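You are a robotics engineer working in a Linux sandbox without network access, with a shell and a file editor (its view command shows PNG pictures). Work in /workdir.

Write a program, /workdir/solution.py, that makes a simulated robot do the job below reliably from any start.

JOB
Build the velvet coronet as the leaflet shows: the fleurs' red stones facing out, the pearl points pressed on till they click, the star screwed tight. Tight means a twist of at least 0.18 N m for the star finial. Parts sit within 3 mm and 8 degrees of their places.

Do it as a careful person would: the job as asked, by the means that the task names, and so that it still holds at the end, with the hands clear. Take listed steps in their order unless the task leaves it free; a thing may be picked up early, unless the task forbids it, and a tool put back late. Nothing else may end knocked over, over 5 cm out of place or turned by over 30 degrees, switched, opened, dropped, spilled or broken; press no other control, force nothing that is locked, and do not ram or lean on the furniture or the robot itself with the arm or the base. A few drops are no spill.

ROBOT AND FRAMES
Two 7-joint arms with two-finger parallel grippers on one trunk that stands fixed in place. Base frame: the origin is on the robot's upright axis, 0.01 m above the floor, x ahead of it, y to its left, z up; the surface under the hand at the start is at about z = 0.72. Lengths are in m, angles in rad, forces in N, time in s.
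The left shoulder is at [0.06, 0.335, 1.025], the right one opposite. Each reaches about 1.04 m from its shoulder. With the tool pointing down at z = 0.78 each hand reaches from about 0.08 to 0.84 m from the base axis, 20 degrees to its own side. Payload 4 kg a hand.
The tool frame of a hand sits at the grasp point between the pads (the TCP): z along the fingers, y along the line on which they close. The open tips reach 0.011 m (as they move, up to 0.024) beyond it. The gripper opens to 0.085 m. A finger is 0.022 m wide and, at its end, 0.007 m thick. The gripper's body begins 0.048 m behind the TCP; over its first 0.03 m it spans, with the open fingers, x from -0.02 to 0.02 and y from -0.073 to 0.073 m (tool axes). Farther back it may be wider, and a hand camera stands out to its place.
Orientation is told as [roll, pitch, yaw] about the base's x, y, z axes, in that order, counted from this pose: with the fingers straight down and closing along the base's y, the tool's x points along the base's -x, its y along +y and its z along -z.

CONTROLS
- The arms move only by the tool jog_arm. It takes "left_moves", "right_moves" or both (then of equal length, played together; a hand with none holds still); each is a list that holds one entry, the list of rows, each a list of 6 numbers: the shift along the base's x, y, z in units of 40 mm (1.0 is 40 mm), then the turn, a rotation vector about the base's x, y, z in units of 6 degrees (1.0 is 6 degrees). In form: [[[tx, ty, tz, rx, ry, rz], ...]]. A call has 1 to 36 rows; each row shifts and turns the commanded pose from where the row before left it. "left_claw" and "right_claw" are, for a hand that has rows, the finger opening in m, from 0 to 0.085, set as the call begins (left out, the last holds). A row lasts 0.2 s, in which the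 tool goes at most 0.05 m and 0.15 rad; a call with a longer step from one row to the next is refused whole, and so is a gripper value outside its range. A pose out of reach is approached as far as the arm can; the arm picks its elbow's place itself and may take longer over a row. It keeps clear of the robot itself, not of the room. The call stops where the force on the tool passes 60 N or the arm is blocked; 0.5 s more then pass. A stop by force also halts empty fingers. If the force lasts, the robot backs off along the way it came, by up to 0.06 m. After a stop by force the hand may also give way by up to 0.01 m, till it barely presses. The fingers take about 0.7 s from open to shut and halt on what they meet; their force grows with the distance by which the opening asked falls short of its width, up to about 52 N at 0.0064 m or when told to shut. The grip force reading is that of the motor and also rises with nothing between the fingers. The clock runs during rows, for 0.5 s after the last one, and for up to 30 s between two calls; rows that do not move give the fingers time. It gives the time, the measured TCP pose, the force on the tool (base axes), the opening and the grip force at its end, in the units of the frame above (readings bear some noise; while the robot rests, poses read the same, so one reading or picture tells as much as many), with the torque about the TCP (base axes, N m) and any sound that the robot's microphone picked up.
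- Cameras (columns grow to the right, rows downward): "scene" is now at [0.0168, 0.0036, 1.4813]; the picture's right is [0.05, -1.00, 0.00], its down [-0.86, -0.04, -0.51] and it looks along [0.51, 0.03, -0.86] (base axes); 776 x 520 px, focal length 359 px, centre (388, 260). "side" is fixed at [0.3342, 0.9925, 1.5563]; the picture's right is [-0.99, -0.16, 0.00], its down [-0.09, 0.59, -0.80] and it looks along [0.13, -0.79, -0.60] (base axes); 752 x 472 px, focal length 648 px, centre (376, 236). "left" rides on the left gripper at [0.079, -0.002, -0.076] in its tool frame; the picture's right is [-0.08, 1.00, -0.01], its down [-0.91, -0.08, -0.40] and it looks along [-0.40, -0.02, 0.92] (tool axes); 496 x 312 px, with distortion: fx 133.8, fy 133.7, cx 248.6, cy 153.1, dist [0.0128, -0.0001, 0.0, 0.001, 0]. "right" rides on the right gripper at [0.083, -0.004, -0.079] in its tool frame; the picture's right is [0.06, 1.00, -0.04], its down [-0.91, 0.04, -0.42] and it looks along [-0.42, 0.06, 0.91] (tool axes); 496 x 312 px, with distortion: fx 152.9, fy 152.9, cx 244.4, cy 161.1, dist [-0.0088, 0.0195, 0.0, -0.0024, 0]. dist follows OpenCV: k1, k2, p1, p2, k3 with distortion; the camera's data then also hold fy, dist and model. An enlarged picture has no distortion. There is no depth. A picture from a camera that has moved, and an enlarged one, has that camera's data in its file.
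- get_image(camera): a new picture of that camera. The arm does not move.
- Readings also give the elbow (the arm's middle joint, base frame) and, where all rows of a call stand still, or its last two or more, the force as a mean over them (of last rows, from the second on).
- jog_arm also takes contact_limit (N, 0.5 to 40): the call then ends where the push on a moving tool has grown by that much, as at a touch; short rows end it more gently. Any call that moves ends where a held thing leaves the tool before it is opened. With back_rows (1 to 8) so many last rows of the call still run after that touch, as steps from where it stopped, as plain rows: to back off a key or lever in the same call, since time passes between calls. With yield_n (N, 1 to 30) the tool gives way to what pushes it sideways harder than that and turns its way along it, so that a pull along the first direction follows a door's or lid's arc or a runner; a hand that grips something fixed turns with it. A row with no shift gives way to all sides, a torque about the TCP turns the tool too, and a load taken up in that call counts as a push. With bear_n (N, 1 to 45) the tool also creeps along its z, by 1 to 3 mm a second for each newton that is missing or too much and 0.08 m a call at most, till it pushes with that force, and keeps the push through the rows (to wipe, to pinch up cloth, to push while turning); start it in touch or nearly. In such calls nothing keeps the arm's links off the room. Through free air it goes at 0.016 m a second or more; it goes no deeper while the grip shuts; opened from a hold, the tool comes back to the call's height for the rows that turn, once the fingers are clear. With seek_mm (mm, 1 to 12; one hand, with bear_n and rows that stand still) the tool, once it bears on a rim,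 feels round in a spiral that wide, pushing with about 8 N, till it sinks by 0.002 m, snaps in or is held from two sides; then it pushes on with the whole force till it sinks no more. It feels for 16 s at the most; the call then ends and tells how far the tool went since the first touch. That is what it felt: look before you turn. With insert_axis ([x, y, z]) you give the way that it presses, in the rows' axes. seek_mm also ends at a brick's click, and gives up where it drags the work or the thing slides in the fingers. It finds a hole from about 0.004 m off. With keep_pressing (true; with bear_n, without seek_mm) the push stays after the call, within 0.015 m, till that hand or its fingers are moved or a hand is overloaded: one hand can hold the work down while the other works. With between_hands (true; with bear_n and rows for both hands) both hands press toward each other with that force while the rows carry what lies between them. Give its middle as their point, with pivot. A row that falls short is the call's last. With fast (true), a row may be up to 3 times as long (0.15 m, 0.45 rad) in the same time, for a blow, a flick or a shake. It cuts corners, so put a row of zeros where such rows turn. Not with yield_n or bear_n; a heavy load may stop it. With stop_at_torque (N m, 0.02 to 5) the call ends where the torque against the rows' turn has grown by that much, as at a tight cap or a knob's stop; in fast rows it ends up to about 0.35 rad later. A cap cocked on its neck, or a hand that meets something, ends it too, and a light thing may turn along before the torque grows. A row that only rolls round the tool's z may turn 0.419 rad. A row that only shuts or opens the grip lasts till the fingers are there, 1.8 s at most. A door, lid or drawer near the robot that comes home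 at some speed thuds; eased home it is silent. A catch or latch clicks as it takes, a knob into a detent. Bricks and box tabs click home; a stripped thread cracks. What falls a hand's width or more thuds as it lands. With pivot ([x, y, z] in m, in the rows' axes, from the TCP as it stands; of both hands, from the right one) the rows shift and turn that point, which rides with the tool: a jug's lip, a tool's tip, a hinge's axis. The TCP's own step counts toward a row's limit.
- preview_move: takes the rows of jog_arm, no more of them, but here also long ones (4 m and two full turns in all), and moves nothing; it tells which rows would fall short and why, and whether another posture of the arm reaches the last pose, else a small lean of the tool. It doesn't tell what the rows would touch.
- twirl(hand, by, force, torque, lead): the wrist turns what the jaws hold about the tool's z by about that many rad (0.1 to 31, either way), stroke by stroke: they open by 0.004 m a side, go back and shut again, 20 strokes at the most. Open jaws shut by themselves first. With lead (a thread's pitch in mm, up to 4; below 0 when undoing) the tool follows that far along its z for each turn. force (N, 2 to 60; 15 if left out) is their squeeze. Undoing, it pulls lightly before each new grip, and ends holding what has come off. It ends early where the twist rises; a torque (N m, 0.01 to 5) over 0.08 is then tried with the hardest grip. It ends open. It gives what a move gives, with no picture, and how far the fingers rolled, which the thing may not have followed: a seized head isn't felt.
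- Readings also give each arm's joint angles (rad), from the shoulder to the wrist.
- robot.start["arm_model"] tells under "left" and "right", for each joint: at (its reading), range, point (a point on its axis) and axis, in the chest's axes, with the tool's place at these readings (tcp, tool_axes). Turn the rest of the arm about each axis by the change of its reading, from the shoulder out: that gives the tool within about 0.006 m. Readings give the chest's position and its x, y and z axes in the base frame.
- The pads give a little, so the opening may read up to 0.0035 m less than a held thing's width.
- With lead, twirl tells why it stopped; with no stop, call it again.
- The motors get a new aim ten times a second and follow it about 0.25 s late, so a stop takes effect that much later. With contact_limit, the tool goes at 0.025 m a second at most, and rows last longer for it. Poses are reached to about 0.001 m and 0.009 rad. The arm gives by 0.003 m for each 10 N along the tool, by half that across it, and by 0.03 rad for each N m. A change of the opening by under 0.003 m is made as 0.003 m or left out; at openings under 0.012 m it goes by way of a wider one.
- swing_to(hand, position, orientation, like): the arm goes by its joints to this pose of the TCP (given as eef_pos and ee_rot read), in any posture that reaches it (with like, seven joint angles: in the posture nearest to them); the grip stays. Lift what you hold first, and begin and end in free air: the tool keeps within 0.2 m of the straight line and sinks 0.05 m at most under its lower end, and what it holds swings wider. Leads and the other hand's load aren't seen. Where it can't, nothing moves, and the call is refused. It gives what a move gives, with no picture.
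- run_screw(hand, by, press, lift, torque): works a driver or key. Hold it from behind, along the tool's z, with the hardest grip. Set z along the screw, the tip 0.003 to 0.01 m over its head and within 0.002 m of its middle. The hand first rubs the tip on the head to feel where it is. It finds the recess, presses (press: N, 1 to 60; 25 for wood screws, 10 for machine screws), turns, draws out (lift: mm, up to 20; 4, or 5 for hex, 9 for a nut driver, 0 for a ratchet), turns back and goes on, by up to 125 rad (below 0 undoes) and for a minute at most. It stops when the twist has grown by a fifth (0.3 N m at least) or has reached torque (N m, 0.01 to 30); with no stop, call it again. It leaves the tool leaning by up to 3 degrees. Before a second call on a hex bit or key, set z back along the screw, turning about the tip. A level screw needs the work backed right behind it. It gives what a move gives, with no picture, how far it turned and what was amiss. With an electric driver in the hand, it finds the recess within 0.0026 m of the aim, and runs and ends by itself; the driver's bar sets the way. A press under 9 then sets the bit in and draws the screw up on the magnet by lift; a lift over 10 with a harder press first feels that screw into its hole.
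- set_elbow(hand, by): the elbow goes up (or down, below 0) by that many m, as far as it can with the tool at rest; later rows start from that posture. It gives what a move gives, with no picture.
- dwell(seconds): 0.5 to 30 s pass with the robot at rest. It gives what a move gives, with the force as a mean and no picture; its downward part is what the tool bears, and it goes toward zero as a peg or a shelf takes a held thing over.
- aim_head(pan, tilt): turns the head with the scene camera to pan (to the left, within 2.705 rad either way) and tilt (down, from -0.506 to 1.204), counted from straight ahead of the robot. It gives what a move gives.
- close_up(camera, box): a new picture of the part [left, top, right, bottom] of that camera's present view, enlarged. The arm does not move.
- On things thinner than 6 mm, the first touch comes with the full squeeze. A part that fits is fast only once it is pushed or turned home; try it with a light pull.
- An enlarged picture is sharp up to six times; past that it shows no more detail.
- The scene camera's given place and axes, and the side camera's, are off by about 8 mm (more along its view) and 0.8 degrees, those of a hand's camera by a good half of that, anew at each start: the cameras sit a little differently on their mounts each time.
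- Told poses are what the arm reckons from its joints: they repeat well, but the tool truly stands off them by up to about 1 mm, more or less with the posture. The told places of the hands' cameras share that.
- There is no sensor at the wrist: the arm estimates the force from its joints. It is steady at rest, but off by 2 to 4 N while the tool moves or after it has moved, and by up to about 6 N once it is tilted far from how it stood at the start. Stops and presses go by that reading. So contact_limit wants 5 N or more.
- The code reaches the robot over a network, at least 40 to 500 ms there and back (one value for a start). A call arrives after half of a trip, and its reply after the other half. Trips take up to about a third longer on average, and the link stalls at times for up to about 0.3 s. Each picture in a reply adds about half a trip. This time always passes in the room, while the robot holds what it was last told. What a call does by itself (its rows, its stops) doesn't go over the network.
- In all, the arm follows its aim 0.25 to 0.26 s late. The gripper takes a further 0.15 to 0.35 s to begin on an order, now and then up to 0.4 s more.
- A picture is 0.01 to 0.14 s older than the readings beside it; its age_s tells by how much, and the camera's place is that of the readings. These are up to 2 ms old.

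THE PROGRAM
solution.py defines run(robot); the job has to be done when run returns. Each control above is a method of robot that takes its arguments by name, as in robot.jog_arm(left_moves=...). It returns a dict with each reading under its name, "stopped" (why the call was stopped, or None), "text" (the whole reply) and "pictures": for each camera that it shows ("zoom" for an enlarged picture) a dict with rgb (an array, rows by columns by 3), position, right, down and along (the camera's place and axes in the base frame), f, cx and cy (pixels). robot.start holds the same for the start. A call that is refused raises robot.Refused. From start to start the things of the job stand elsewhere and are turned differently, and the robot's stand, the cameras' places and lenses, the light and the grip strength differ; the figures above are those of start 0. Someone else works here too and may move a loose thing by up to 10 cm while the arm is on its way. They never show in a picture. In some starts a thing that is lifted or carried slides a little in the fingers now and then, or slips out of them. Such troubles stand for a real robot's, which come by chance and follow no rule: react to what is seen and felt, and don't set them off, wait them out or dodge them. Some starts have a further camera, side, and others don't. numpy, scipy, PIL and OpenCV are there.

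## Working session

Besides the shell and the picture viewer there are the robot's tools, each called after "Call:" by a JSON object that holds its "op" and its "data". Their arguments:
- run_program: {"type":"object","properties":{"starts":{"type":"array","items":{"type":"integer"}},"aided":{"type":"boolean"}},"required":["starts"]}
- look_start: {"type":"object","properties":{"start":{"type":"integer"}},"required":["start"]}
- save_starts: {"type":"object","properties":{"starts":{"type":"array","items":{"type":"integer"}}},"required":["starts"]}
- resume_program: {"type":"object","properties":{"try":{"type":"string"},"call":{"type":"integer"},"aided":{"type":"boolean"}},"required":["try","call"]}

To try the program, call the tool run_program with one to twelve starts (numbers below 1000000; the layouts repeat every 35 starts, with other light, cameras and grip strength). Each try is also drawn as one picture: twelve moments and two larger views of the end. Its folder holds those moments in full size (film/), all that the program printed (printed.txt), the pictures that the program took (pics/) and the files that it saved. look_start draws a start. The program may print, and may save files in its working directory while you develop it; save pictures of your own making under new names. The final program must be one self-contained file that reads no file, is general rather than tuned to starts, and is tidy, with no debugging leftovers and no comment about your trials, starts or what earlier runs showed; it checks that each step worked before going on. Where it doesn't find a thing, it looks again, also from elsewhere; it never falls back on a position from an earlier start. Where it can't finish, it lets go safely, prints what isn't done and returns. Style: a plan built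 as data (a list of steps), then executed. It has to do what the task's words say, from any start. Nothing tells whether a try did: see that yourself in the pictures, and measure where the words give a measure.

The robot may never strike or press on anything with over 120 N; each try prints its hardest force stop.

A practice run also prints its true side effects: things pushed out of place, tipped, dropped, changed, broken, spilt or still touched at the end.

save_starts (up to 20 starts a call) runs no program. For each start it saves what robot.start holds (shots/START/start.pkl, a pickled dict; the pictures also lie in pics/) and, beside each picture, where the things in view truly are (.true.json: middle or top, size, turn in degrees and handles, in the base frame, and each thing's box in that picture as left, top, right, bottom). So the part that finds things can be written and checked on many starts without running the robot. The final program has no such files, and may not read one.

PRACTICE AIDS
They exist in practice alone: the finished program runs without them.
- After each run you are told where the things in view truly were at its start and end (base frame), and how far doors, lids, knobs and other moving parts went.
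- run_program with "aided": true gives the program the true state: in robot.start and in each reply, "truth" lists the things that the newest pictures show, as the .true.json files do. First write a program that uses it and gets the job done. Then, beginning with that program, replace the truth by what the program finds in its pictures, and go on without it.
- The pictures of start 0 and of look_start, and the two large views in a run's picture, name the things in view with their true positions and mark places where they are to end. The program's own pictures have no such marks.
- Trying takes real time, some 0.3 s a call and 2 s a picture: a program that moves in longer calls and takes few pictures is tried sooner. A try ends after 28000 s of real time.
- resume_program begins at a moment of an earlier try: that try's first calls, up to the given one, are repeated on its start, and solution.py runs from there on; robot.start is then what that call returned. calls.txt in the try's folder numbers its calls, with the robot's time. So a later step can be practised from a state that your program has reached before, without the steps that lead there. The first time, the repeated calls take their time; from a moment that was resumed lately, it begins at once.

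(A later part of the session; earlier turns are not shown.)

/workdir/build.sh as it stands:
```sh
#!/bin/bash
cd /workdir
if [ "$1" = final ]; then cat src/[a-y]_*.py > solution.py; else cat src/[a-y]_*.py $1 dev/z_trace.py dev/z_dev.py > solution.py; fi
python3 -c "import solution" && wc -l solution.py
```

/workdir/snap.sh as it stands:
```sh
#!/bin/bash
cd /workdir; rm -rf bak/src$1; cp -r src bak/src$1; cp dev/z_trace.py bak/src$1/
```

```bash
cd /workdir && cat src/k_work.py
```

```text
# ---------------------------------------------------------------- handling the parts

HOVER = 0.015
THREAD, PITCH = 4.1, 0.8
TIGHT = 0.5
ROUND_THE_STAR = 0.064


@dataclass(frozen=True)
class Step:
    """A part, its seat on the band (angle in degrees, the rest in mm), and what makes it fast there.

    level is the height of the seated part's foot, entry that at which it meets the band.
    """
    name: str
    angle: float
    radius: float
    level: float
    entry: float
    yaw: float = 0
    fasten: str = "leave"

    def __str__(self):
        return f"the {self.name}" + (f" at {self.angle} degrees" if self.radius else "")


class Fitter:
    """Carries out the steps."""

    def __init__(self, rig, bench, overview):
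        self.rig, self.bench = rig, bench
        self.sight, self.mover = Sight(rig, bench), Mover(rig, bench)
        self.seated, self.doubted_grip = {}, None
        self.sight.survey(self.sight.learn_grounds(overview))

    def seat(self, step):
        mm, half = self.bench.mm, self.bench.kinds[step.name].half
        return (self.bench.band.pose @ turn(z=step.angle * DEG) @ shift(step.radius * mm, 0, step.level * mm + half)
                @ turn(z=step.yaw * DEG))

    def drop(self, step):
        return (step.entry - step.level) * self.bench.mm

    def planner(self, step, part):
        return Planner(self.rig, self.bench, part, self.seat(step), self.drop(step) + HOVER)

    def holder(self):
        return next((arm for arm in self.rig.arms.values() if arm.load), None)

    def arm_near(self, point):
        return self.rig.arms["left" if point[1] > 0 else "right"]

    def stand_clear(self):
        for arm in self.rig.arms.values():
            self.mover.park(arm)

    # looking

    def overview(self):
        """A view of the whole bench, in which the band is found anew."""
        self.stand_clear()
        view = self.rig.cameras["scene"].look(survey_points(self.bench.board.pose), (3, 2))
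        self.sight.follow_band(view)
        return self.sight.learn_grounds(view)

    def close_views(self, arm, point, radius, tiles=(1, 1)):
        """Two views of what is round a point, from different sides."""
        self.mover.park(arm.other)
        views = []
        for spot in self.mover.two_lookouts(arm, point, radius):
            self.mover.travel(arm, spot)
            views.append(self.sight.learn_grounds(arm.camera.look(point + ball(radius, 0, "space", 8).points, tiles)))
        return views

    def views_all_over(self):
        """One view after the other: from the head, then from the hands over the band and along the table."""
        yield self.overview()
        grid = apply(self.bench.board.pose, list(itertools.product((0.1, -0.1, 0.3, -0.3), (0.13, -0.1), (0,))))
        for point in (self.bench.band.position, *grid):
            with suppress(Trouble):
                yield from self.close_views(self.arm_near(point), point, 0.13, (2, 2))

    def search(self, kind):
        """Looks for the missing parts of a kind till a close look has borne out each of them."""
        views = self.views_all_over()
        while (sought := self.bench.missing(kind)) and (view := next(views, None)):
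            self.sight.survey(view)
            for part in (part for part in sought if part.known):
                with suppress(Trouble):
                    self.examine(part, self.arm_near(part.position))

    def choose(self, step):
        """The loose part that is easiest to take for a step, and an arm that can look at it."""
        self.search(self.bench.kinds[step.name])
        offers = [(self.planner(step, part).fetching(part.kind.standard(part.pose)), part)
                  for part in self.bench.loose(step.name) if part.known]
        if not offers:
            raise Trouble(f"no {step.name} is to be seen")
        reach, part = min(offers, key=lambda offer: offer[0].cost)
        return part, reach.arm or self.arm_near(part.position)

    def examine(self, part, arm):
        """Looks closely at a part and at those round it."""
        views = self.close_views(arm, part.position, part.kind.radius + 0.035)
        neighbours = [other for other in self.bench.loose() if other.known and other is not part
                      and length(other.position - part.position) < 0.05
                      and any(view.shows(other.surroundings(5 * MM)).all() for view in views)]
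        for thing in (part, *neighbours):
            self.sight.inspect(thing, views)
        if not part.known:
            arm.setbacks += [view.told @ inverse(arm.camera.mount) for view in views]
            raise Trouble(f"the {part.kind.name} is not where it seemed to be")
        return views

    def verify(self, step):
        """Checks that a part is in its seat: from where the hands are and, if that is not enough, closely."""
        part, reach = self.seated[step]
        glances = [arm.camera.look(part.surroundings(8 * MM)) for arm in self.rig.arms.values()]
        if not self.sight.sees_in_place(part, glances):
            self.overview()
            views = self.close_views(reach.arm, part.position, part.kind.radius + 0.02)
            if not self.sight.sees_in_place(part, views):
                del self.seated[step]
                part.put(part.pose)
                self.sight.inspect(part, views, 2 * CONVINCING)
                raise Trouble(f"{step} is not in its place")

    # carrying

    @staticmethod
    def close_in(reach):
        """Takes the open hand from just behind a grip to it, and shuts it."""
        arm, width = reach.arm, reach.grip.width
        arm.feel(reach.tool, step=4.5 * MM)
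        if close(arm.pose, reach.tool, 2.5 * MM, 3 * DEG):
            arm.set_fingers(0)
            if max(width - 5 * MM, 0.65 * width) < arm.opening < width + 3 * MM:
                return
        arm.setbacks.append(reach.tool)
        arm.set_fingers(reach.opening)
        arm.withdraw()
        raise Trouble("the fingers have not got hold of the part")

    def pick(self, step):
        part, looker = self.choose(step)
        views = self.examine(part, looker)
        part.put(part.kind.standard(part.pose))
        reach = self.planner(step, part).fetching(part.pose)
        if not reach:
            raise Trouble(f"there is no room to grip the {step.name}")
        arm = reach.arm
        self.mover.park(arm.other)
        self.mover.travel(arm, reach.tool @ shift(z=-BACK_OFF), opening=reach.opening)
        self.sight.confirm(part, [*views, self.sight.learn_grounds(arm.camera.look(part.surroundings(8 * MM)))])
        self.close_in(replace(reach, frame=moved(reach.frame, difference(reach.frame, part.pose) * (1, 1, 0, 0, 0, 1))))
        arm.take(part, reach.grip)
        arm.slide(shift(z=0.03) @ arm.aim, 8 * MM)

    def hand_over(self, reach):
        taker, giver = reach.arm, reach.arm.other
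        part = giver.load
        self.mover.park(taker)
        self.mover.travel(giver, reach.frame @ inverse(part.local))
        self.mover.travel(taker, reach.tool @ shift(z=-BACK_OFF), opening=reach.opening)
        self.sight.confirm(part, [arm.camera.look(part.surroundings(8 * MM)) for arm in (giver, taker)])
        self.close_in(replace(reach, frame=part.pose))
        taker.take(part, reach.grip)
        giver.load = None
        giver.set_fingers(giver.grip.width + 0.016)
        giver.withdraw()

    def lay_down(self, arm, planner):
        part = arm.load
        reach = planner.laying(arm, arm.hold, part.kind.steady)
        if reach.cost > 40:
            reach = planner.laying(arm, arm.hold, [part.kind.resting(part.pose)])
        if not reach:
            raise Trouble(f"there is no room to set the {part.kind.name} down")
        self.mover.park(arm.other)
        self.mover.travel(arm, shift(z=0.02) @ reach.tool)
        arm.feel(shift(z=-1.3 * MM) @ reach.tool)
        arm.release(reach.opening, part.pose)
        arm.withdraw()

    def bring(self, step):
        """Gets a part over its seat, in a grip that can put it there."""
        for _ in range(12):
            arm = self.holder()
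            if not arm:
                self.pick(step)
                continue
            planner = self.planner(step, arm.load)
            if reach := planner.seating(arm, arm.hold):
                self.mover.park(arm.other)
                self.mover.travel(arm, shift(z=self.drop(step) + HOVER) @ reach.tool)
                self.mover.watch(arm)
                self.sight.take_aim(arm)
                aimed = replace(reach, grip=arm.hold, frame=arm.load.kind.nearest(self.seat(step), arm.load.pose))
                if close(reach.tool, aimed.tool, 4 * MM, 5 * DEG):
                    return aimed
            elif reach := planner.handing(arm, arm.hold):
                self.hand_over(reach)
            else:
                self.lay_down(arm, planner)
        raise Trouble(f"the {step.name} cannot be brought over its place")

    def insert(self, step, reach):
        """Lowers the load till it bears on its seat. Where it catches on the way, it is tried a little aside."""
        arm, height = reach.arm, self.drop(step) + 3 * MM
        for aside in (0, *(1.6 * MM * np.exp(2j * np.pi * np.arange(6) / 6))):
            goal = shift(aside.real, aside.imag) @ reach.tool
            arm.slide(shift(z=height) @ goal, 6 * MM)
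            touched = arm.feel(shift(z=-11 * MM) @ goal, 8)
            if touched and abs(arm.pose - goal)[2, 3] < 3 * MM or self.has_clicked():
                return
            arm.slide(shift(z=height) @ goal, 6 * MM)
        arm.setbacks.append(reach.tool)
        arm.slide(shift(z=HOVER) @ arm.aim)
        raise Trouble(f"{step} has not gone in")

    # making fast

    def leave(self, part, reach):
        if part.carrier is not self.bench.band:
            arm = part.carrier
            arm.release(reach.opening, reach.frame, self.bench.band)
            arm.withdraw()

    def has_clicked(self):
        return self.rig.has_heard("snap")

    def press(self, part, reach):
        """Presses a part down till it has clicked: in the fingers, and if that won't do, under their tips."""
        arm = reach.arm
        if arm.load:
            arm.bear(48, self.has_clicked)
            self.leave(part, reach)
        if not self.has_clicked():
            top = pose(apply(part.pose, (0, 0, part.kind.half)), reach.tool[:3, :3]) @ shift(z=-tip(0))
            self.mover.travel(arm, shift(z=0.02) @ top, opening=0)
            arm.set_fingers(0)
            arm.feel(shift(z=-8 * MM) @ top, 6, 2 * MM)
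            arm.bear(52, self.has_clicked)
            arm.ease()
            arm.slide(shift(z=0.03) @ top)
        if not self.has_clicked():
            raise Trouble("it has not clicked")

    def twist(self, arm, angle, **options):
        """Turns the tool clockwise about the post while it keeps pressing, and tells whether something stopped it."""
        post, count = pose(self.bench.band.position), int(angle / 0.14) + 1
        lean = difference(arm.pose, arm.aim)
        return arm.follow([moved(post @ turn(z=-angle * (i + 1) / count) @ inverse(post) @ arm.pose, lean)
                           for i in range(count)], pressing=True, **options)

    def leave_on_post(self, arm, height):
        band = self.bench.band
        arm.release(ROUND_THE_STAR, shift(*band.position[:2], height) @ turn(z=heading(arm.load.pose)), band)

    def take_on_post(self, part):
        """Grips a part from straight above with the nearer hand, with room in the wrist to turn it on."""
        arm = self.arm_near(part.position)
        grip = min((grip for grip in part.kind.grips if grip.use == "fit"), key=lambda grip: grip.frame[2, 2])
        rooms = [arm.room(Posture(arm.hand, part.pose @ twin @ grip.frame).roll) for twin in part.kind.twins]
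        part.put(part.pose @ part.kind.twins[np.argmax([room * (room < 2 * MOST_ROLL) for room in rooms])], part.carrier)
        self.mover.park(arm.other)
        self.mover.travel(arm, part.pose @ grip.frame, opening=ROUND_THE_STAR)
        self.close_in(Reach(arm, grip, part.pose, ROUND_THE_STAR))
        arm.take(part, grip)
        return arm

    def tighten(self, arm):
        """Turns on in small steps, and tells whether the load has got tight in them."""
        arm.bear(28)
        torques = [0]
        while len(torques) < 10 and np.mean(torques[-2:]) < TIGHT:
            self.twist(arm, 12 * DEG)
            torques.append(arm.reading("ft_torque")[2])
        arm.ease()
        return np.mean(torques[-2:]) >= TIGHT

    def screw(self, part, reach):
        """Screws a part down stroke by stroke, bearing on it so that the band stays put, till it is tight."""
        bottom = reach.frame[2, 3] - THREAD * self.bench.mm
        height, snug = np.clip(part.position[2], bottom, reach.frame[2, 3]), False
        if arm := self.holder():
            arm.bear(10)
            self.twist(arm, np.clip(arm.room(arm.roll), 0, 20 * DEG))
            self.leave_on_post(arm, height)
        for _ in range(30):
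            arm = self.take_on_post(part)
            if snug and self.tighten(arm):
                return self.leave_on_post(arm, bottom)
            angle = np.clip(arm.room(arm.roll) - 0.3, 0, np.pi)
            arm.bear(20)
            snug = self.twist(arm, angle, stop_at_torque=0.25)
            height = max(height - PITCH * self.bench.mm * angle / (2 * np.pi), bottom)
            self.leave_on_post(arm, height)
        raise Trouble("it does not get tight")

    # whole steps

    def take_stock(self, step):
        """Deals with a part that a hand had when a try failed.

        A grip that fails twice is given up. A part that has slid up behind the pads is to be
        let out with the fingers wide open. One that has slipped out is looked for in its seat
        if it was over it, and else all round.
        """
        arm, seat = self.holder(), self.seat(step)
        if not arm:
            return
        self.rig.call("dwell", seconds=0.5)
        if not arm.has_lost_hold:
            arm.grip = self.doubted_grip = replace(arm.grip, use="shift" if arm.grip is self.doubted_grip else arm.grip.use)
        elif arm.opening > 1.5 * MM:
            arm.take(arm.load, replace(arm.grip, use="shift", width=WIDE_OPEN - 0.014))
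        elif length((arm.load.pose - seat)[:2, 3]) < 0.01:
            frame = pose(seat[:3, 3]) @ turn(z=heading(arm.load.pose))
            self.seated[step] = arm.load, Reach(arm, arm.grip, frame, arm.grip.width + 4 * MM)
            self.leave(*self.seated[step])
        else:
            arm.load.put(None)
            arm.load = None

    def mount(self, step):
        """Puts a part in its seat and makes it fast. Called again, it goes on from where it has got to."""
        self.take_stock(step)
        if step not in self.seated:
            reach = self.bring(step)
            self.insert(step, reach)
            self.seated[step] = reach.arm.load, reach
        elif not self.holder():
            self.verify(step)
        getattr(self, step.fasten)(*self.seated[step])
        self.verify(step)

    def let_go(self, step):
        """Leaves a part that is still held in its seat or on the felt, and takes both hands clear."""
        self.take_stock(step)
        if step in self.seated:
            self.leave(*self.seated[step])
        elif arm := self.holder():
            self.lay_down(arm, self.planner(step, arm.load))
        self.stand_clear()

    def work_off(self, steps):
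        """Carries out the steps in their order, and takes each off the list once it is done."""
        while steps:
            self.rig.start_afresh()
            try:
                persist(14, self.mount, steps[0])
            except Trouble:
                persist(3, self.let_go, steps[0])
                raise
            steps.pop(0)
        persist(3, self.stand_clear)


def persist(tries, action, *arguments):
    """Does something again till it works."""
    for _ in range(tries - 1):
        with suppress(Trouble):
            return action(*arguments)
    return action(*arguments)


# ---------------------------------------------------------------- the plan

PLAN = [
    *(Step("fleur", angle, RIM, level=25.3, entry=40.4, yaw=-90) for angle in (0, 90, 180, 270)),
    *(Step("pearl point", angle, RIM, level=42.3, entry=49.8, fasten="press") for angle in (45, 135, 225, 315)),
    Step("dome", 0, 0, level=19.2, entry=148.1),
    Step("silver arch", 0, 0, level=19.2, entry=78),
    Step("gold arch", 90, 0, level=19.2, entry=78),
    Step("collar", 0, 0, level=104.3, entry=148.1),
    Step("orb", 0, 0, level=113.9, entry=148.1),
    Step("star", 0, 0, level=144.4, entry=148.1, fasten="screw"),
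]


def run(robot):
    rig, steps = Rig(robot), list(PLAN)
    try:
        bench, overview = persist(4, take_bearings, rig, [step.name for step in steps])
        Fitter(rig, bench, overview).work_off(steps)
    except Trouble as trouble:
        print(f"Stopped: {trouble}.")
    print(f"Not done: {', '.join(map(str, steps))}." if steps else "The coronet is built.")
```

```bash
cd /workdir && grep -n -B14 -A10 "no free way" runs/029_start105/trace.txt | cut -c1-220; echo ------; grep -n -B14 -A14 "inplace False" runs/029_start78/trace.txt | cut -c1-220
```

```text
165-[524]  close_in right fit tilt13 w32 open46 cost 0.5
166-[526]  gripped 30.40 (0.2 0.8 0.9 -0.2 -0.2 -0.0)
167-[535]  aim (0.2 0.2 0.4 -0.0 -0.5 0.1) band (-0.4 -0.3 -0.2) e(-0.2 0.6 0.6) t0/0 part e(0.4 0.2 -0.1) t0/1
168-[535]  insert right fit tilt13 w32 open46 cost 0.6
169-[537]   ! jog_arm touch 
170-[540]   ! jog_arm touch 
171-[540]  inserted (0.9 0.2 -0.4 0.4 -0.0 0.0) F (0.1 1.6 2.7)
172-[545]  inplace True 0.48 (0.8 0.1 0.0 0.1 0.8 0.7) e(-1.2 0.6 0.0) t0/0
173-[545] STEP the star clock 907.10
174-[553]  inspect star (377.2 68.3 -2.5) 0.44 e(-0.1 -0.1 -0.1) t101/100
175-[556]  confirm (-0.0 0.0 0.0 2.0 -0.5 0.2) 0.49 low -0.03 e(-0.2 -0.1 -0.0) t100/100
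176-[556]  close_in left pass tilt26 w19 open27 cost 10.5
177-[558]  gripped 20.10 (1.1 -0.5 0.6 -0.1 0.1 0.1)
178-[559]  hand_over (220.0 0.0 90.0)
179:[563] TROUBLE the right hand has no free way
180-[563] STEP the star clock 946.10
181-[564]  hand_over (150.0 -70.0 90.0)
182-[570]  confirm (0.8 0.3 0.7 -1.1 0.3 0.8) 0.48 low 72.55 e(-0.2 0.9 0.3) t44/44
183-[570]  close_in right fit tilt52 w5 open9 cost 4.0
184-[572]  gripped 5.60 (-0.6 0.4 -0.8 -0.1 -0.1 -0.1)
185-[584]  aim (0.0 0.1 0.4 0.2 1.3 0.0) band (-0.0 0.3 0.2) e(-0.3 0.9 0.6) t0/0 part e(-0.2 0.9 -0.8) t2/1
186-[584]  insert right fit tilt31 w5 open19 cost 1.0
187-[586]   ! jog_arm touch 
188-[586]  inserted (0.3 0.2 0.8 0.3 -0.0 0.2) F (1.1 1.9 4.7)
189-[589]  twist 20.00 did 19.82 z 144.78 yaw 160.28 T 0.02 F (2.2 0.3 9.7) w 5.60 j7 -2.11
------
289-[865]  close_in left fit tilt0 w6 open64 cost inf
290-[867]  gripped 6.00 (-0.1 -0.1 -0.1 -0.0 0.1 -0.0)
291-[871]  twist 180.00 did 179.69 z 139.82 yaw 83.49 T 0.19 F (3.7 0.0 20.0) w 6.00 j7 2.07
292-[875]  close_in left fit tilt0 w6 open64 cost inf
293-[877]  gripped 6.00 (0.3 0.2 -1.0 0.0 -0.1 0.1)
294-[881]   ! jog_arm the torque grew by the amount asked 
295-[881]  twist 180.00 did 55.82 z 140.11 yaw 27.67 T 0.08 F (0.6 0.8 0.2) w 6.00 j7 0.20
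296-[885]  close_in left fit tilt0 w6 open64 cost inf
297-[887]  gripped 6.00 (0.3 0.0 -0.1 0.1 0.2 0.2)
298-[892]  twist 12.00 did 11.80 z 140.11 yaw 15.87 T 0.37 F (0.3 1.0 27.8) w 6.00 j7 0.38
299-[893]  twist 12.00 did 11.69 z 140.01 yaw 4.18 T 0.35 F (0.6 0.7 26.6) w 6.00 j7 0.55
300-[894]  twist 12.00 did 11.92 z 140.01 yaw 172.26 T 0.30 F (-0.3 0.2 26.3) w 6.40 j7 0.73
301-[895]  twist 12.00 did 11.69 z 139.91 yaw 160.57 T 0.52 F (1.0 0.4 24.8) w 6.40 j7 0.90
302-[896]  twist 12.00 did 11.80 z 139.91 yaw 148.77 T 0.64 F (0.6 1.0 25.7) w 6.80 j7 1.08
303:[901]  inplace False 0.52 (-0.3 1.5 -2.1 -12.4 4.0 1.5) e(1.2 -1.2 -0.1) t0/0
304-[915]  inplace True 0.40 (0.0 -0.1 -0.4 0.1 -0.2 2.1) e(0.7 -0.5 -0.1) t0/0
```

```bash
cd /workdir && ./snap.sh 030 && ./build.sh final && head -30 solution.py && grep -n "truth\|open(\|pickle\|print(" solution.py; python3 -m pyflakes solution.py 2>&1 | head
```

```text
2374 solution.py
"""Builds the velvet coronet with two arms.

Things are found by fitting the outlines of small solid models to enlarged
pictures. Poses are 4 x 4 matrices in metres. The board's frame has its origin
under the post, x to the robot's right and y away from it.
"""
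import copy
import itertools
from contextlib import suppress
from dataclasses import dataclass, replace
from functools import cached_property, lru_cache

import cv2
import numpy as np
from scipy import ndimage
from scipy.optimize import least_squares
from scipy.spatial import ConvexHull, cKDTree
from scipy.spatial.transform import Rotation

MM = 0.001
DEG = np.pi / 180
HANDS = ("left", "right")
OTHER = {"left": "right", "right": "left"}
SIDE = {"left": 1, "right": -1}


class Trouble(Exception):
    """A step has not worked this time."""


2373:        print(f"Stopped: {trouble}.")
2374:    print(f"Not done: {', '.join(map(str, steps))}." if steps else "The coronet is built.")
python3.13: No module named pyflakes
```

Call:
{"op": "run_program", "data": {"starts": [20,21,22,23,24,25]}}

```text
start 20: the program ran to its end; ended at 1536 s after 949 calls; force stops 0; side effects: none; picture: runs/030_start20/film.png
truly, at the start (base frame, m): coronet band middle [0.446, 0.007, 0.818], turned -85.0 degrees; velvet dome middle [0.356, 0.211, 0.781], turned -85.0 degrees; silver arch middle [0.464, 0.221, 0.785], turned -85.0 degrees; gold arch middle [0.525, 0.226, 0.788], turned -85.0 degrees; gold fleur middle [0.355, -0.12, 0.774], turned 91.0 degrees; gold fleur middle [0.426, -0.14, 0.775], turned 95.0 degrees; gold fleur middle [0.493, -0.134, 0.775], turned 95.0 degrees; gold fleur middle [0.56, -0.128, 0.775], turned 95.0 degrees; gold collar middle [0.522, -0.322, 0.74], turned -62.0 degrees; blue orb middle [0.47, -0.257, 0.757], turned -85.0 degrees; pearl point middle [0.343, -0.304, 0.75], turned -81.0 degrees; pearl point middle [0.371, -0.214, 0.751], turned 68.0 degrees; pearl point middle [0.339, -0.184, 0.751], turned -40.0 degrees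; pearl point middle [0.577, -0.328, 0.742], turned 10.0 degrees; star finial middle [0.463, -0.352, 0.741], turned 70.0 degrees; coronet board middle [0.446, 0.007, 0.747], turned -85.0 degrees
truly, at the end (base frame, m): coronet band middle [0.444, 0.007, 0.818], turned -86.0 degrees; velvet dome middle [0.445, 0.007, 0.799], turned 156.0 degrees; silver arch middle [0.444, 0.007, 0.804], turned -86.0 degrees; gold arch middle [0.444, 0.006, 0.807], turned -176.0 degrees; gold fleur middle [0.515, 0.012, 0.799], turned 4.0 degrees; gold fleur middle [0.439, 0.078, 0.799], turned 95.0 degrees; gold fleur middle [0.373, 0.001, 0.799], turned -176.0 degrees; gold fleur middle [0.449, -0.065, 0.799], turned -86.0 degrees; gold collar middle [0.444, 0.006, 0.852], turned -164.0 degrees; blue orb middle [0.444, 0.007, 0.87], turned -42.0 degrees; pearl point middle [0.49, 0.06, 0.802], turned -71.0 degrees; pearl point middle [0.391, 0.053, 0.802], turned 113.0 degrees; pearl point middle [0.497, -0.04, 0.802], turned 93.0 degrees; pearl point middle [0.398, -0.047, 0.802], turned -60.0 degrees; star finial middle [0.444, 0.007, 0.901], turned -21.0 degrees
The coronet is built.

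start 21: the program ran to its end; ended at 1675 s after 778 calls; force stops 0; side effects: none; picture: runs/030_start21/film.png
truly, at the start (base frame, m): coronet band middle [0.64, 0.069, 0.815], turned -127.0 degrees; velvet dome middle [0.709, 0.281, 0.778], turned -127.0 degrees; silver arch middle [0.796, 0.217, 0.783], turned -127.0 degrees; gold arch middle [0.845, 0.18, 0.785], turned -127.0 degrees; gold fleur middle [0.487, 0.036, 0.771], turned 55.0 degrees; gold fleur middle [0.526, -0.026, 0.772], turned 53.0 degrees; gold fleur middle [0.581, -0.067, 0.772], turned 53.0 degrees; gold fleur middle [0.635, -0.107, 0.772], turned 53.0 degrees; gold collar middle [0.373, -0.154, 0.738], turned 63.0 degrees; blue orb middle [0.481, -0.143, 0.755], turned -127.0 degrees; pearl point middle [0.421, -0.175, 0.739], turned -81.0 degrees; pearl point middle [0.496, -0.245, 0.739], turned 143.0 degrees; pearl point middle [0.469, -0.22, 0.739], turned -105.0 degrees; pearl point middle [0.6, -0.153, 0.758], turned -127.0 degrees; star finial middle [0.538, -0.294, 0.739], turned -74.0 degrees; coronet board middle [0.64, 0.069, 0.745], turned -127.0 degrees
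truly, at the end (base frame, m): coronet band middle [0.64, 0.069, 0.815], turned -128.0 degrees; velvet dome middle [0.641, 0.069, 0.797], turned 164.0 degrees; silver arch middle [0.641, 0.069, 0.802], turned -128.0 degrees; gold arch middle [0.64, 0.069, 0.804], turned 142.0 degrees; gold fleur middle [0.596, 0.013, 0.796], turned -129.0 degrees; gold fleur middle [0.584, 0.113, 0.796], turned 143.0 degrees; gold fleur middle [0.697, 0.025, 0.796], turned -37.0 degrees; gold fleur middle [0.685, 0.126, 0.796], turned 52.0 degrees; gold collar middle [0.641, 0.069, 0.849], turned -173.0 degrees; blue orb middle [0.641, 0.069, 0.867], turned -103.0 degrees; pearl point middle [0.71, 0.078, 0.799], turned 142.0 degrees; pearl point middle [0.632, 0.139, 0.799], turned 77.0 degrees; pearl point middle [0.57, 0.06, 0.799], turned 126.0 degrees; pearl point middle [0.649, -0.001, 0.799], turned 84.0 degrees; star finial middle [0.64, 0.069, 0.899], turned -100.0 degrees
The coronet is built.

start 22: the program ran to its end; ended at 1352 s after 692 calls; force stops 0; side effects: none; picture: runs/030_start22/film.png
truly, at the start (base frame, m): coronet band middle [0.41, 0.149, 0.812], turned -78.0 degrees; velvet dome middle [0.3, 0.34, 0.775], turned -78.0 degrees; silver arch middle [0.404, 0.361, 0.78], turned -78.0 degrees; gold arch middle [0.463, 0.373, 0.783], turned -78.0 degrees; gold fleur middle [0.338, 0.007, 0.768], turned 94.0 degrees; gold fleur middle [0.405, 0.004, 0.769], turned 102.0 degrees; gold fleur middle [0.471, 0.017, 0.769], turned 102.0 degrees; gold fleur middle [0.536, 0.03, 0.769], turned 102.0 degrees; gold collar middle [0.367, -0.148, 0.744], turned 85.0 degrees; blue orb middle [0.549, -0.187, 0.744], turned -113.0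 degrees; pearl point middle [0.479, -0.139, 0.746], turned -30.0 degrees; pearl point middle [0.364, -0.044, 0.746], turned 31.0 degrees; pearl point middle [0.482, -0.039, 0.756], turned -78.0 degrees; pearl point middle [0.548, -0.026, 0.756], turned -78.0 degrees; star finial middle [0.48, -0.219, 0.736], turned -16.0 degrees; coronet leaflet middle [0.697, 0.281, 0.864], turned -78.0 degrees
truly, at the end (base frame, m): coronet band middle [0.411, 0.15, 0.812], turned -78.0 degrees; velvet dome middle [0.411, 0.15, 0.794], turned -78.0 degrees; silver arch middle [0.411, 0.15, 0.799], turned 102.0 degrees; gold arch middle [0.411, 0.15, 0.801], turned 12.0 degrees; gold fleur middle [0.396, 0.22, 0.793], turned 102.0 degrees; gold fleur middle [0.48, 0.165, 0.793], turned 12.0 degrees; gold fleur middle [0.425, 0.081, 0.793], turned -78.0 degrees; gold fleur middle [0.342, 0.135, 0.793], turned -168.0 degrees; gold collar middle [0.411, 0.149, 0.846], turned -149.0 degrees; blue orb middle [0.41, 0.15, 0.863], turned -59.0 degrees; pearl point middle [0.373, 0.091, 0.796], turned 87.0 degrees; pearl point middle [0.352, 0.188, 0.796], turned -1.0 degrees; pearl point middle [0.469, 0.112, 0.796], turned 131.0 degrees; pearl point middle [0.449, 0.208, 0.796], turned 153.0 degrees; star finial middle [0.411, 0.15, 0.894], turned -79.0 degrees
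The coronet is built.

start 23: the program ran to its end; ended at 1141 s after 694 calls; force stops 0; side effects: none; picture: runs/030_start23/film.png
truly, at the start (base frame, m): coronet band middle [0.439, 0.056, 0.811], turned -85.0 degrees; velvet dome middle [0.318, 0.367, 0.773], turned 17.0 degrees; silver arch middle [0.458, 0.28, 0.777], turned -85.0 degrees; gold arch middle [0.553, 0.357, 0.776], turned 0.0 degrees; gold fleur middle [0.355, -0.078, 0.765], turned 106.0 degrees; gold fleur middle [0.418, -0.097, 0.766], turned 95.0 degrees; gold fleur middle [0.488, -0.091, 0.766], turned 95.0 degrees; gold fleur middle [0.558, -0.084, 0.766], turned 95.0 degrees; gold collar middle [0.334, -0.172, 0.739], turned 86.0 degrees; blue orb middle [0.532, -0.283, 0.739], turned 10.0 degrees; pearl point middle [0.33, -0.13, 0.741], turned 3.0 degrees; pearl point middle [0.382, -0.213, 0.741], turned 151.0 degrees; pearl point middle [0.439, -0.286, 0.732], turned -173.0 degrees; pearl point middle [0.578, -0.246, 0.741], turned -54.0 degrees; star finial middle [0.547, -0.212, 0.754], turned -85.0 degrees; coronet leaflet middle [0.716, 0.077, 0.858], turned -87.0 degrees
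truly, at the end (base frame, m): coronet band middle [0.438, 0.058, 0.811], turned -85.0 degrees; velvet dome middle [0.438, 0.057, 0.792], turned -31.0 degrees; silver arch middle [0.438, 0.058, 0.797], turned -85.0 degrees; gold arch middle [0.438, 0.058, 0.8], turned 5.0 degrees; gold fleur middle [0.363, 0.051, 0.792], turned -174.0 degrees; gold fleur middle [0.445, -0.017, 0.792], turned -85.0 degrees; gold fleur middle [0.512, 0.065, 0.792], turned 5.0 degrees; gold fleur middle [0.431, 0.133, 0.792], turned 96.0 degrees; gold collar middle [0.438, 0.059, 0.847], turned 61.0 degrees; blue orb middle [0.439, 0.058, 0.866], turned -171.0 degrees; pearl point middle [0.391, 0.001, 0.795], turned 81.0 degrees; pearl point middle [0.494, 0.011, 0.795], turned 156.0 degrees; pearl point middle [0.381, 0.105, 0.795], turned 5.0 degrees; pearl point middle [0.485, 0.114, 0.795], turned 110.0 degrees; star finial middle [0.438, 0.058, 0.899], turned -127.0 degrees
The coronet is built.

start 24: the program ran to its end; ended at 1714 s after 776 calls; force stops 0; side effects: none; picture: runs/030_start24/film.png
truly, at the start (base frame, m): coronet band middle [0.383, -0.013, 0.806], turned -92.0 degrees; velvet dome middle [0.318, 0.199, 0.77], turned -92.0 degrees; silver arch middle [0.426, 0.196, 0.774], turned -92.0 degrees; gold arch middle [0.486, 0.194, 0.777], turned -92.0 degrees; gold fleur middle [0.277, -0.13, 0.763], turned 67.0 degrees; gold fleur middle [0.346, -0.156, 0.764], turned 88.0 degrees; gold fleur middle [0.413, -0.157, 0.764], turned 88.0 degrees; gold fleur middle [0.48, -0.159, 0.764], turned 88.0 degrees; gold collar middle [0.297, -0.346, 0.73], turned -36.0 degrees; blue orb middle [0.458, -0.35, 0.738], turned -89.0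 degrees; pearl point middle [0.249, -0.282, 0.74], turned -67.0 degrees; pearl point middle [0.352, -0.35, 0.731], turned -127.0 degrees; pearl point middle [0.29, -0.22, 0.74], turned -72.0 degrees; pearl point middle [0.478, -0.217, 0.75], turned -92.0 degrees; star finial middle [0.43, -0.368, 0.731], turned 84.0 degrees; coronet leaflet middle [0.65, -0.09, 0.858], turned -91.0 degrees
truly, at the end (base frame, m): coronet band middle [0.384, -0.017, 0.806], turned -91.0 degrees; velvet dome middle [0.385, -0.017, 0.788], turned -151.0 degrees; silver arch middle [0.384, -0.017, 0.793], turned -91.0 degrees; gold arch middle [0.385, -0.017, 0.796], turned -1.0 degrees; gold fleur middle [0.455, -0.018, 0.788], turned -1.0 degrees; gold fleur middle [0.384, -0.088, 0.788], turned -91.0 degrees; gold fleur middle [0.385, 0.054, 0.788], turned 89.0 degrees; gold fleur middle [0.313, -0.017, 0.788], turned 179.0 degrees; gold collar middle [0.384, -0.017, 0.841], turned -128.0 degrees; blue orb middle [0.384, -0.017, 0.858], turned 124.0 degrees; pearl point middle [0.335, 0.033, 0.791], turned -16.0 degrees; pearl point middle [0.334, -0.066, 0.791], turned 0.0 degrees; pearl point middle [0.434, 0.032, 0.791], turned -16.0 degrees; pearl point middle [0.433, -0.067, 0.791], turned -54.0 degrees; star finial middle [0.384, -0.017, 0.89], turned 6.0 degrees
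The coronet is built.

start 25: the program ran to its end; ended at 1312 s after 811 calls; force stops 0; side effects: none; picture: runs/030_start25/film.png
truly, at the start (base frame, m): coronet band middle [0.56, 0.034, 0.809], turned -95.0 degrees; velvet dome middle [0.507, 0.264, 0.77], turned -95.0 degrees; silver arch middle [0.62, 0.253, 0.775], turned -95.0 degrees; gold arch middle [0.685, 0.247, 0.778], turned -95.0 degrees; gold fleur middle [0.438, -0.12, 0.762], turned 80.0 degrees; gold fleur middle [0.51, -0.115, 0.763], turned 85.0 degrees; gold fleur middle [0.581, -0.121, 0.763], turned 85.0 degrees; gold fleur middle [0.653, -0.128, 0.763], turned 85.0 degrees; gold collar middle [0.405, -0.242, 0.736], turned -110.0 degrees; blue orb middle [0.534, -0.245, 0.745], turned -95.0 degrees; pearl point middle [0.434, -0.274, 0.738], turned -135.0 degrees; pearl point middle [0.559, -0.284, 0.738], turned 22.0 degrees; pearl point middle [0.576, -0.182, 0.749], turned -95.0 degrees; pearl point middle [0.612, -0.311, 0.734], turned -107.0 degrees; star finial middle [0.69, -0.292, 0.731], turned -6.0 degrees; coronet board middle [0.56, 0.034, 0.735], turned -95.0 degrees
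truly, at the end (base frame, m): coronet band middle [0.559, 0.033, 0.809], turned -96.0 degrees; velvet dome middle [0.56, 0.034, 0.79], turned 76.0 degrees; silver arch middle [0.559, 0.034, 0.795], turned -96.0 degrees; gold arch middle [0.56, 0.034, 0.798], turned 174.0 degrees; gold fleur middle [0.551, -0.042, 0.789], turned -96.0 degrees; gold fleur middle [0.635, 0.026, 0.789], turned -6.0 degrees; gold fleur middle [0.567, 0.109, 0.789], turned 84.0 degrees; gold fleur middle [0.484, 0.042, 0.789], turned 173.0 degrees; gold collar middle [0.559, 0.033, 0.845], turned -12.0 degrees; blue orb middle [0.559, 0.034, 0.864], turned 22.0 degrees; pearl point middle [0.512, 0.091, 0.792], turned -127.0 degrees; pearl point middle [0.617, 0.081, 0.792], turned 100.0 degrees; pearl point middle [0.607, -0.024, 0.792], turned 37.0 degrees; pearl point middle [0.502, -0.014, 0.792], turned 72.0 degrees; star finial middle [0.559, 0.033, 0.898], turned -163.0 degrees
The coronet is built.
```

View /workdir/runs/030_start21/film.png

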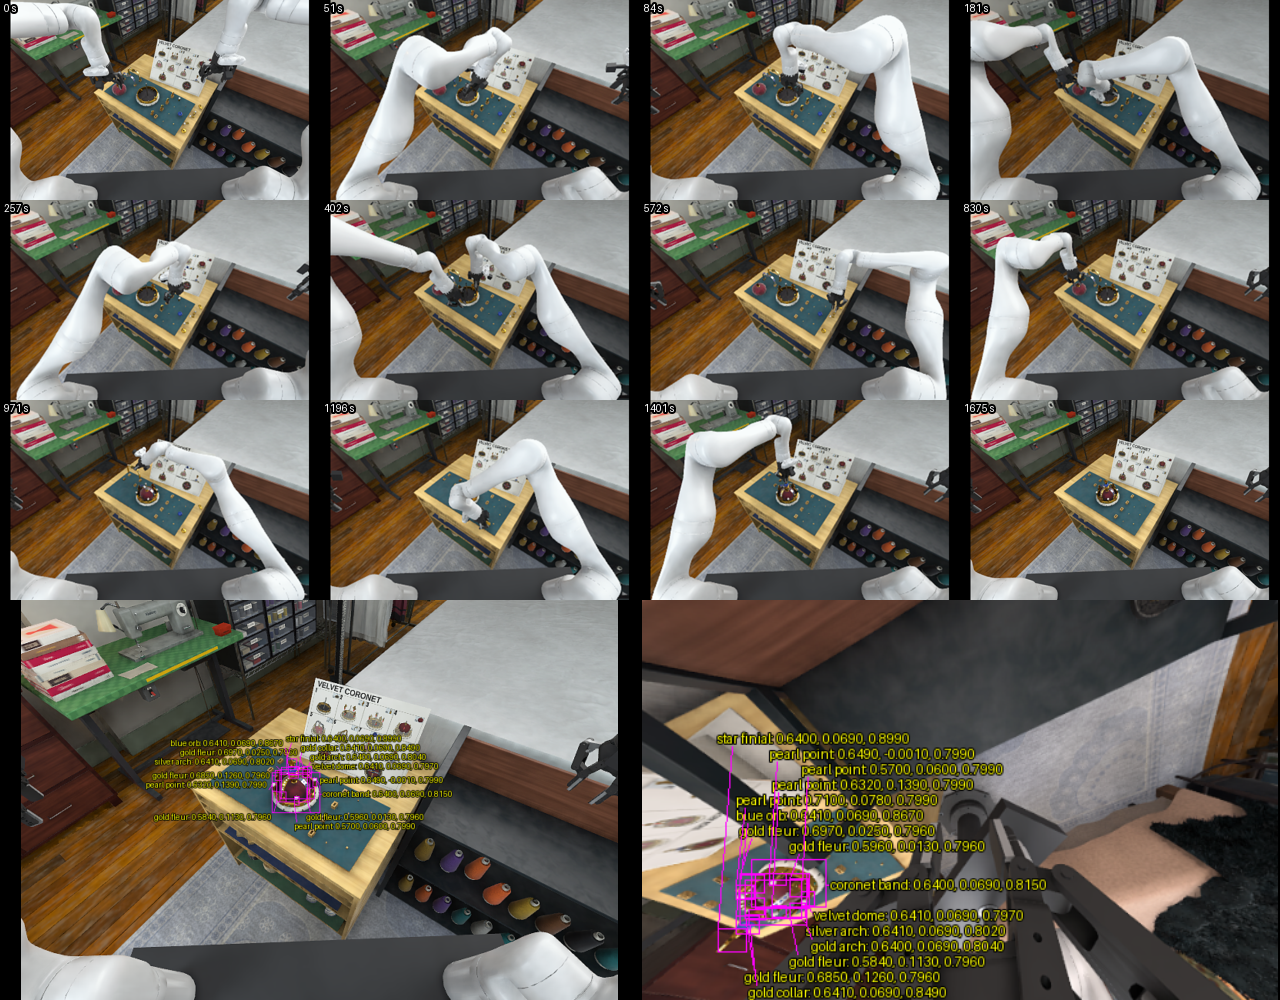

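```bash
cd /workdir; ls runs/030_start21 runs/030_start21/film; md5sum solution.py; cp solution.py bak/solution_030.py; tail -5 runs/030_start21/calls.txt | cut -c1-250
```

```text
runs/030_start21:
calls.txt
film
film.png
pics
printed.txt
solution.py

runs/030_start21/film:
00_0s.png
01_51s.png
02_84s.png
03_181s.png
04_257s.png
05_402s.png
06_572s.png
07_830s.png
08_971s.png
09_1196s.png
10_1401s.png
11_1675s.png
cdb4aa0806ae1088a8e4f71cbc45c651  solution.py
774 1666.6 s jog_arm
775 1667.0 s close_up
776 1667.8 s close_up
777 1668.7 s preview_move
778 1675.1 s jog_arm
```

```bash
cd /workdir && ls runs/030_start21/pics | head -40 | tr '\n' ' '; ls runs/030_start21/pics | wc -l; cat mont.py; head -40 runs/030_start21/calls.txt | tr '\n' ';'
```

```text
000_left.json 000_left.png 000_right.json 000_right.png 000_scene.json 000_scene.png 000_side.json 000_side.png 007_zoom.json 007_zoom.png 008_zoom.json 008_zoom.png 012_zoom.json 012_zoom.png 015_zoom.json 015_zoom.png 020_zoom.json 020_zoom.png 023_zoom.json 023_zoom.png 028_zoom.json 028_zoom.png 031_zoom.json 031_zoom.png 038_zoom.json 038_zoom.png 042_zoom.json 042_zoom.png 046_zoom.json 046_zoom.png 050_zoom.json 050_zoom.png 054_zoom.json 054_zoom.png 058_zoom.json 058_zoom.png 062_zoom.json 062_zoom.png 063_zoom.json 063_zoom.png 324
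import cv2,numpy as np,sys
def mont(ims,cols,out,scale=1):
    ims=[cv2.imread(i) if isinstance(i,str) else i for i in ims]
    if scale!=1: ims=[cv2.resize(i,None,fx=scale,fy=scale,interpolation=cv2.INTER_AREA if scale<1 else cv2.INTER_CUBIC) for i in ims]
    h=max(i.shape[0] for i in ims);w=max(i.shape[1] for i in ims)
    rows=(len(ims)+cols-1)//cols
    M=np.zeros((rows*h,cols*w,3),np.uint8)
    for k,i in enumerate(ims):
        if i.ndim==2: i=cv2.cvtColor(i,cv2.COLOR_GRAY2BGR)
        M[k//cols*h:k//cols*h+i.shape[0],k%cols*w:k%cols*w+i.shape[1]]=i
    cv2.imwrite(out,M)
if __name__=='__main__':
    mont(sys.argv[3:],int(sys.argv[1]),'/workdir/view/a.png',float(sys.argv[2]))
1 3.7 s jog_arm;2 8.2 s swing_to;3 10.3 s jog_arm;4 14.3 s swing_to;5 14.9 s close_up;6 17.1 s close_up;7 18.9 s preview_move;8 24.2 s jog_arm;9 24.7 s close_up;10 26.0 s preview_move;11 29.1 s jog_arm;12 29.6 s close_up;13 30.8 s preview_move;14 34.7 s jog_arm;15 35.2 s close_up;16 36.5 s preview_move;17 39.5 s jog_arm;18 40.0 s close_up;19 41.2 s preview_move;20 45.4 s jog_arm;21 45.9 s close_up;22 47.1 s preview_move;23 49.5 s jog_arm;24 50.0 s close_up;25 51.0 s preview_move;26 55.5 s jog_arm;27 56.1 s preview_move;28 60.9 s jog_arm;29 61.4 s close_up;30 62.5 s preview_move;31 65.9 s jog_arm;32 66.4 s close_up;33 67.5 s preview_move;34 72.5 s jog_arm;35 72.9 s close_up;36 74.1 s preview_move;37 76.9 s jog_arm;38 77.4 s close_up;39 78.4 s preview_move;40 82.4 s jog_arm;
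```

```bash
cd /workdir && python3 mont.py 3 0.8 runs/030_start2[0-5]/pics/008_zoom.png
```

```text
(no output)
```

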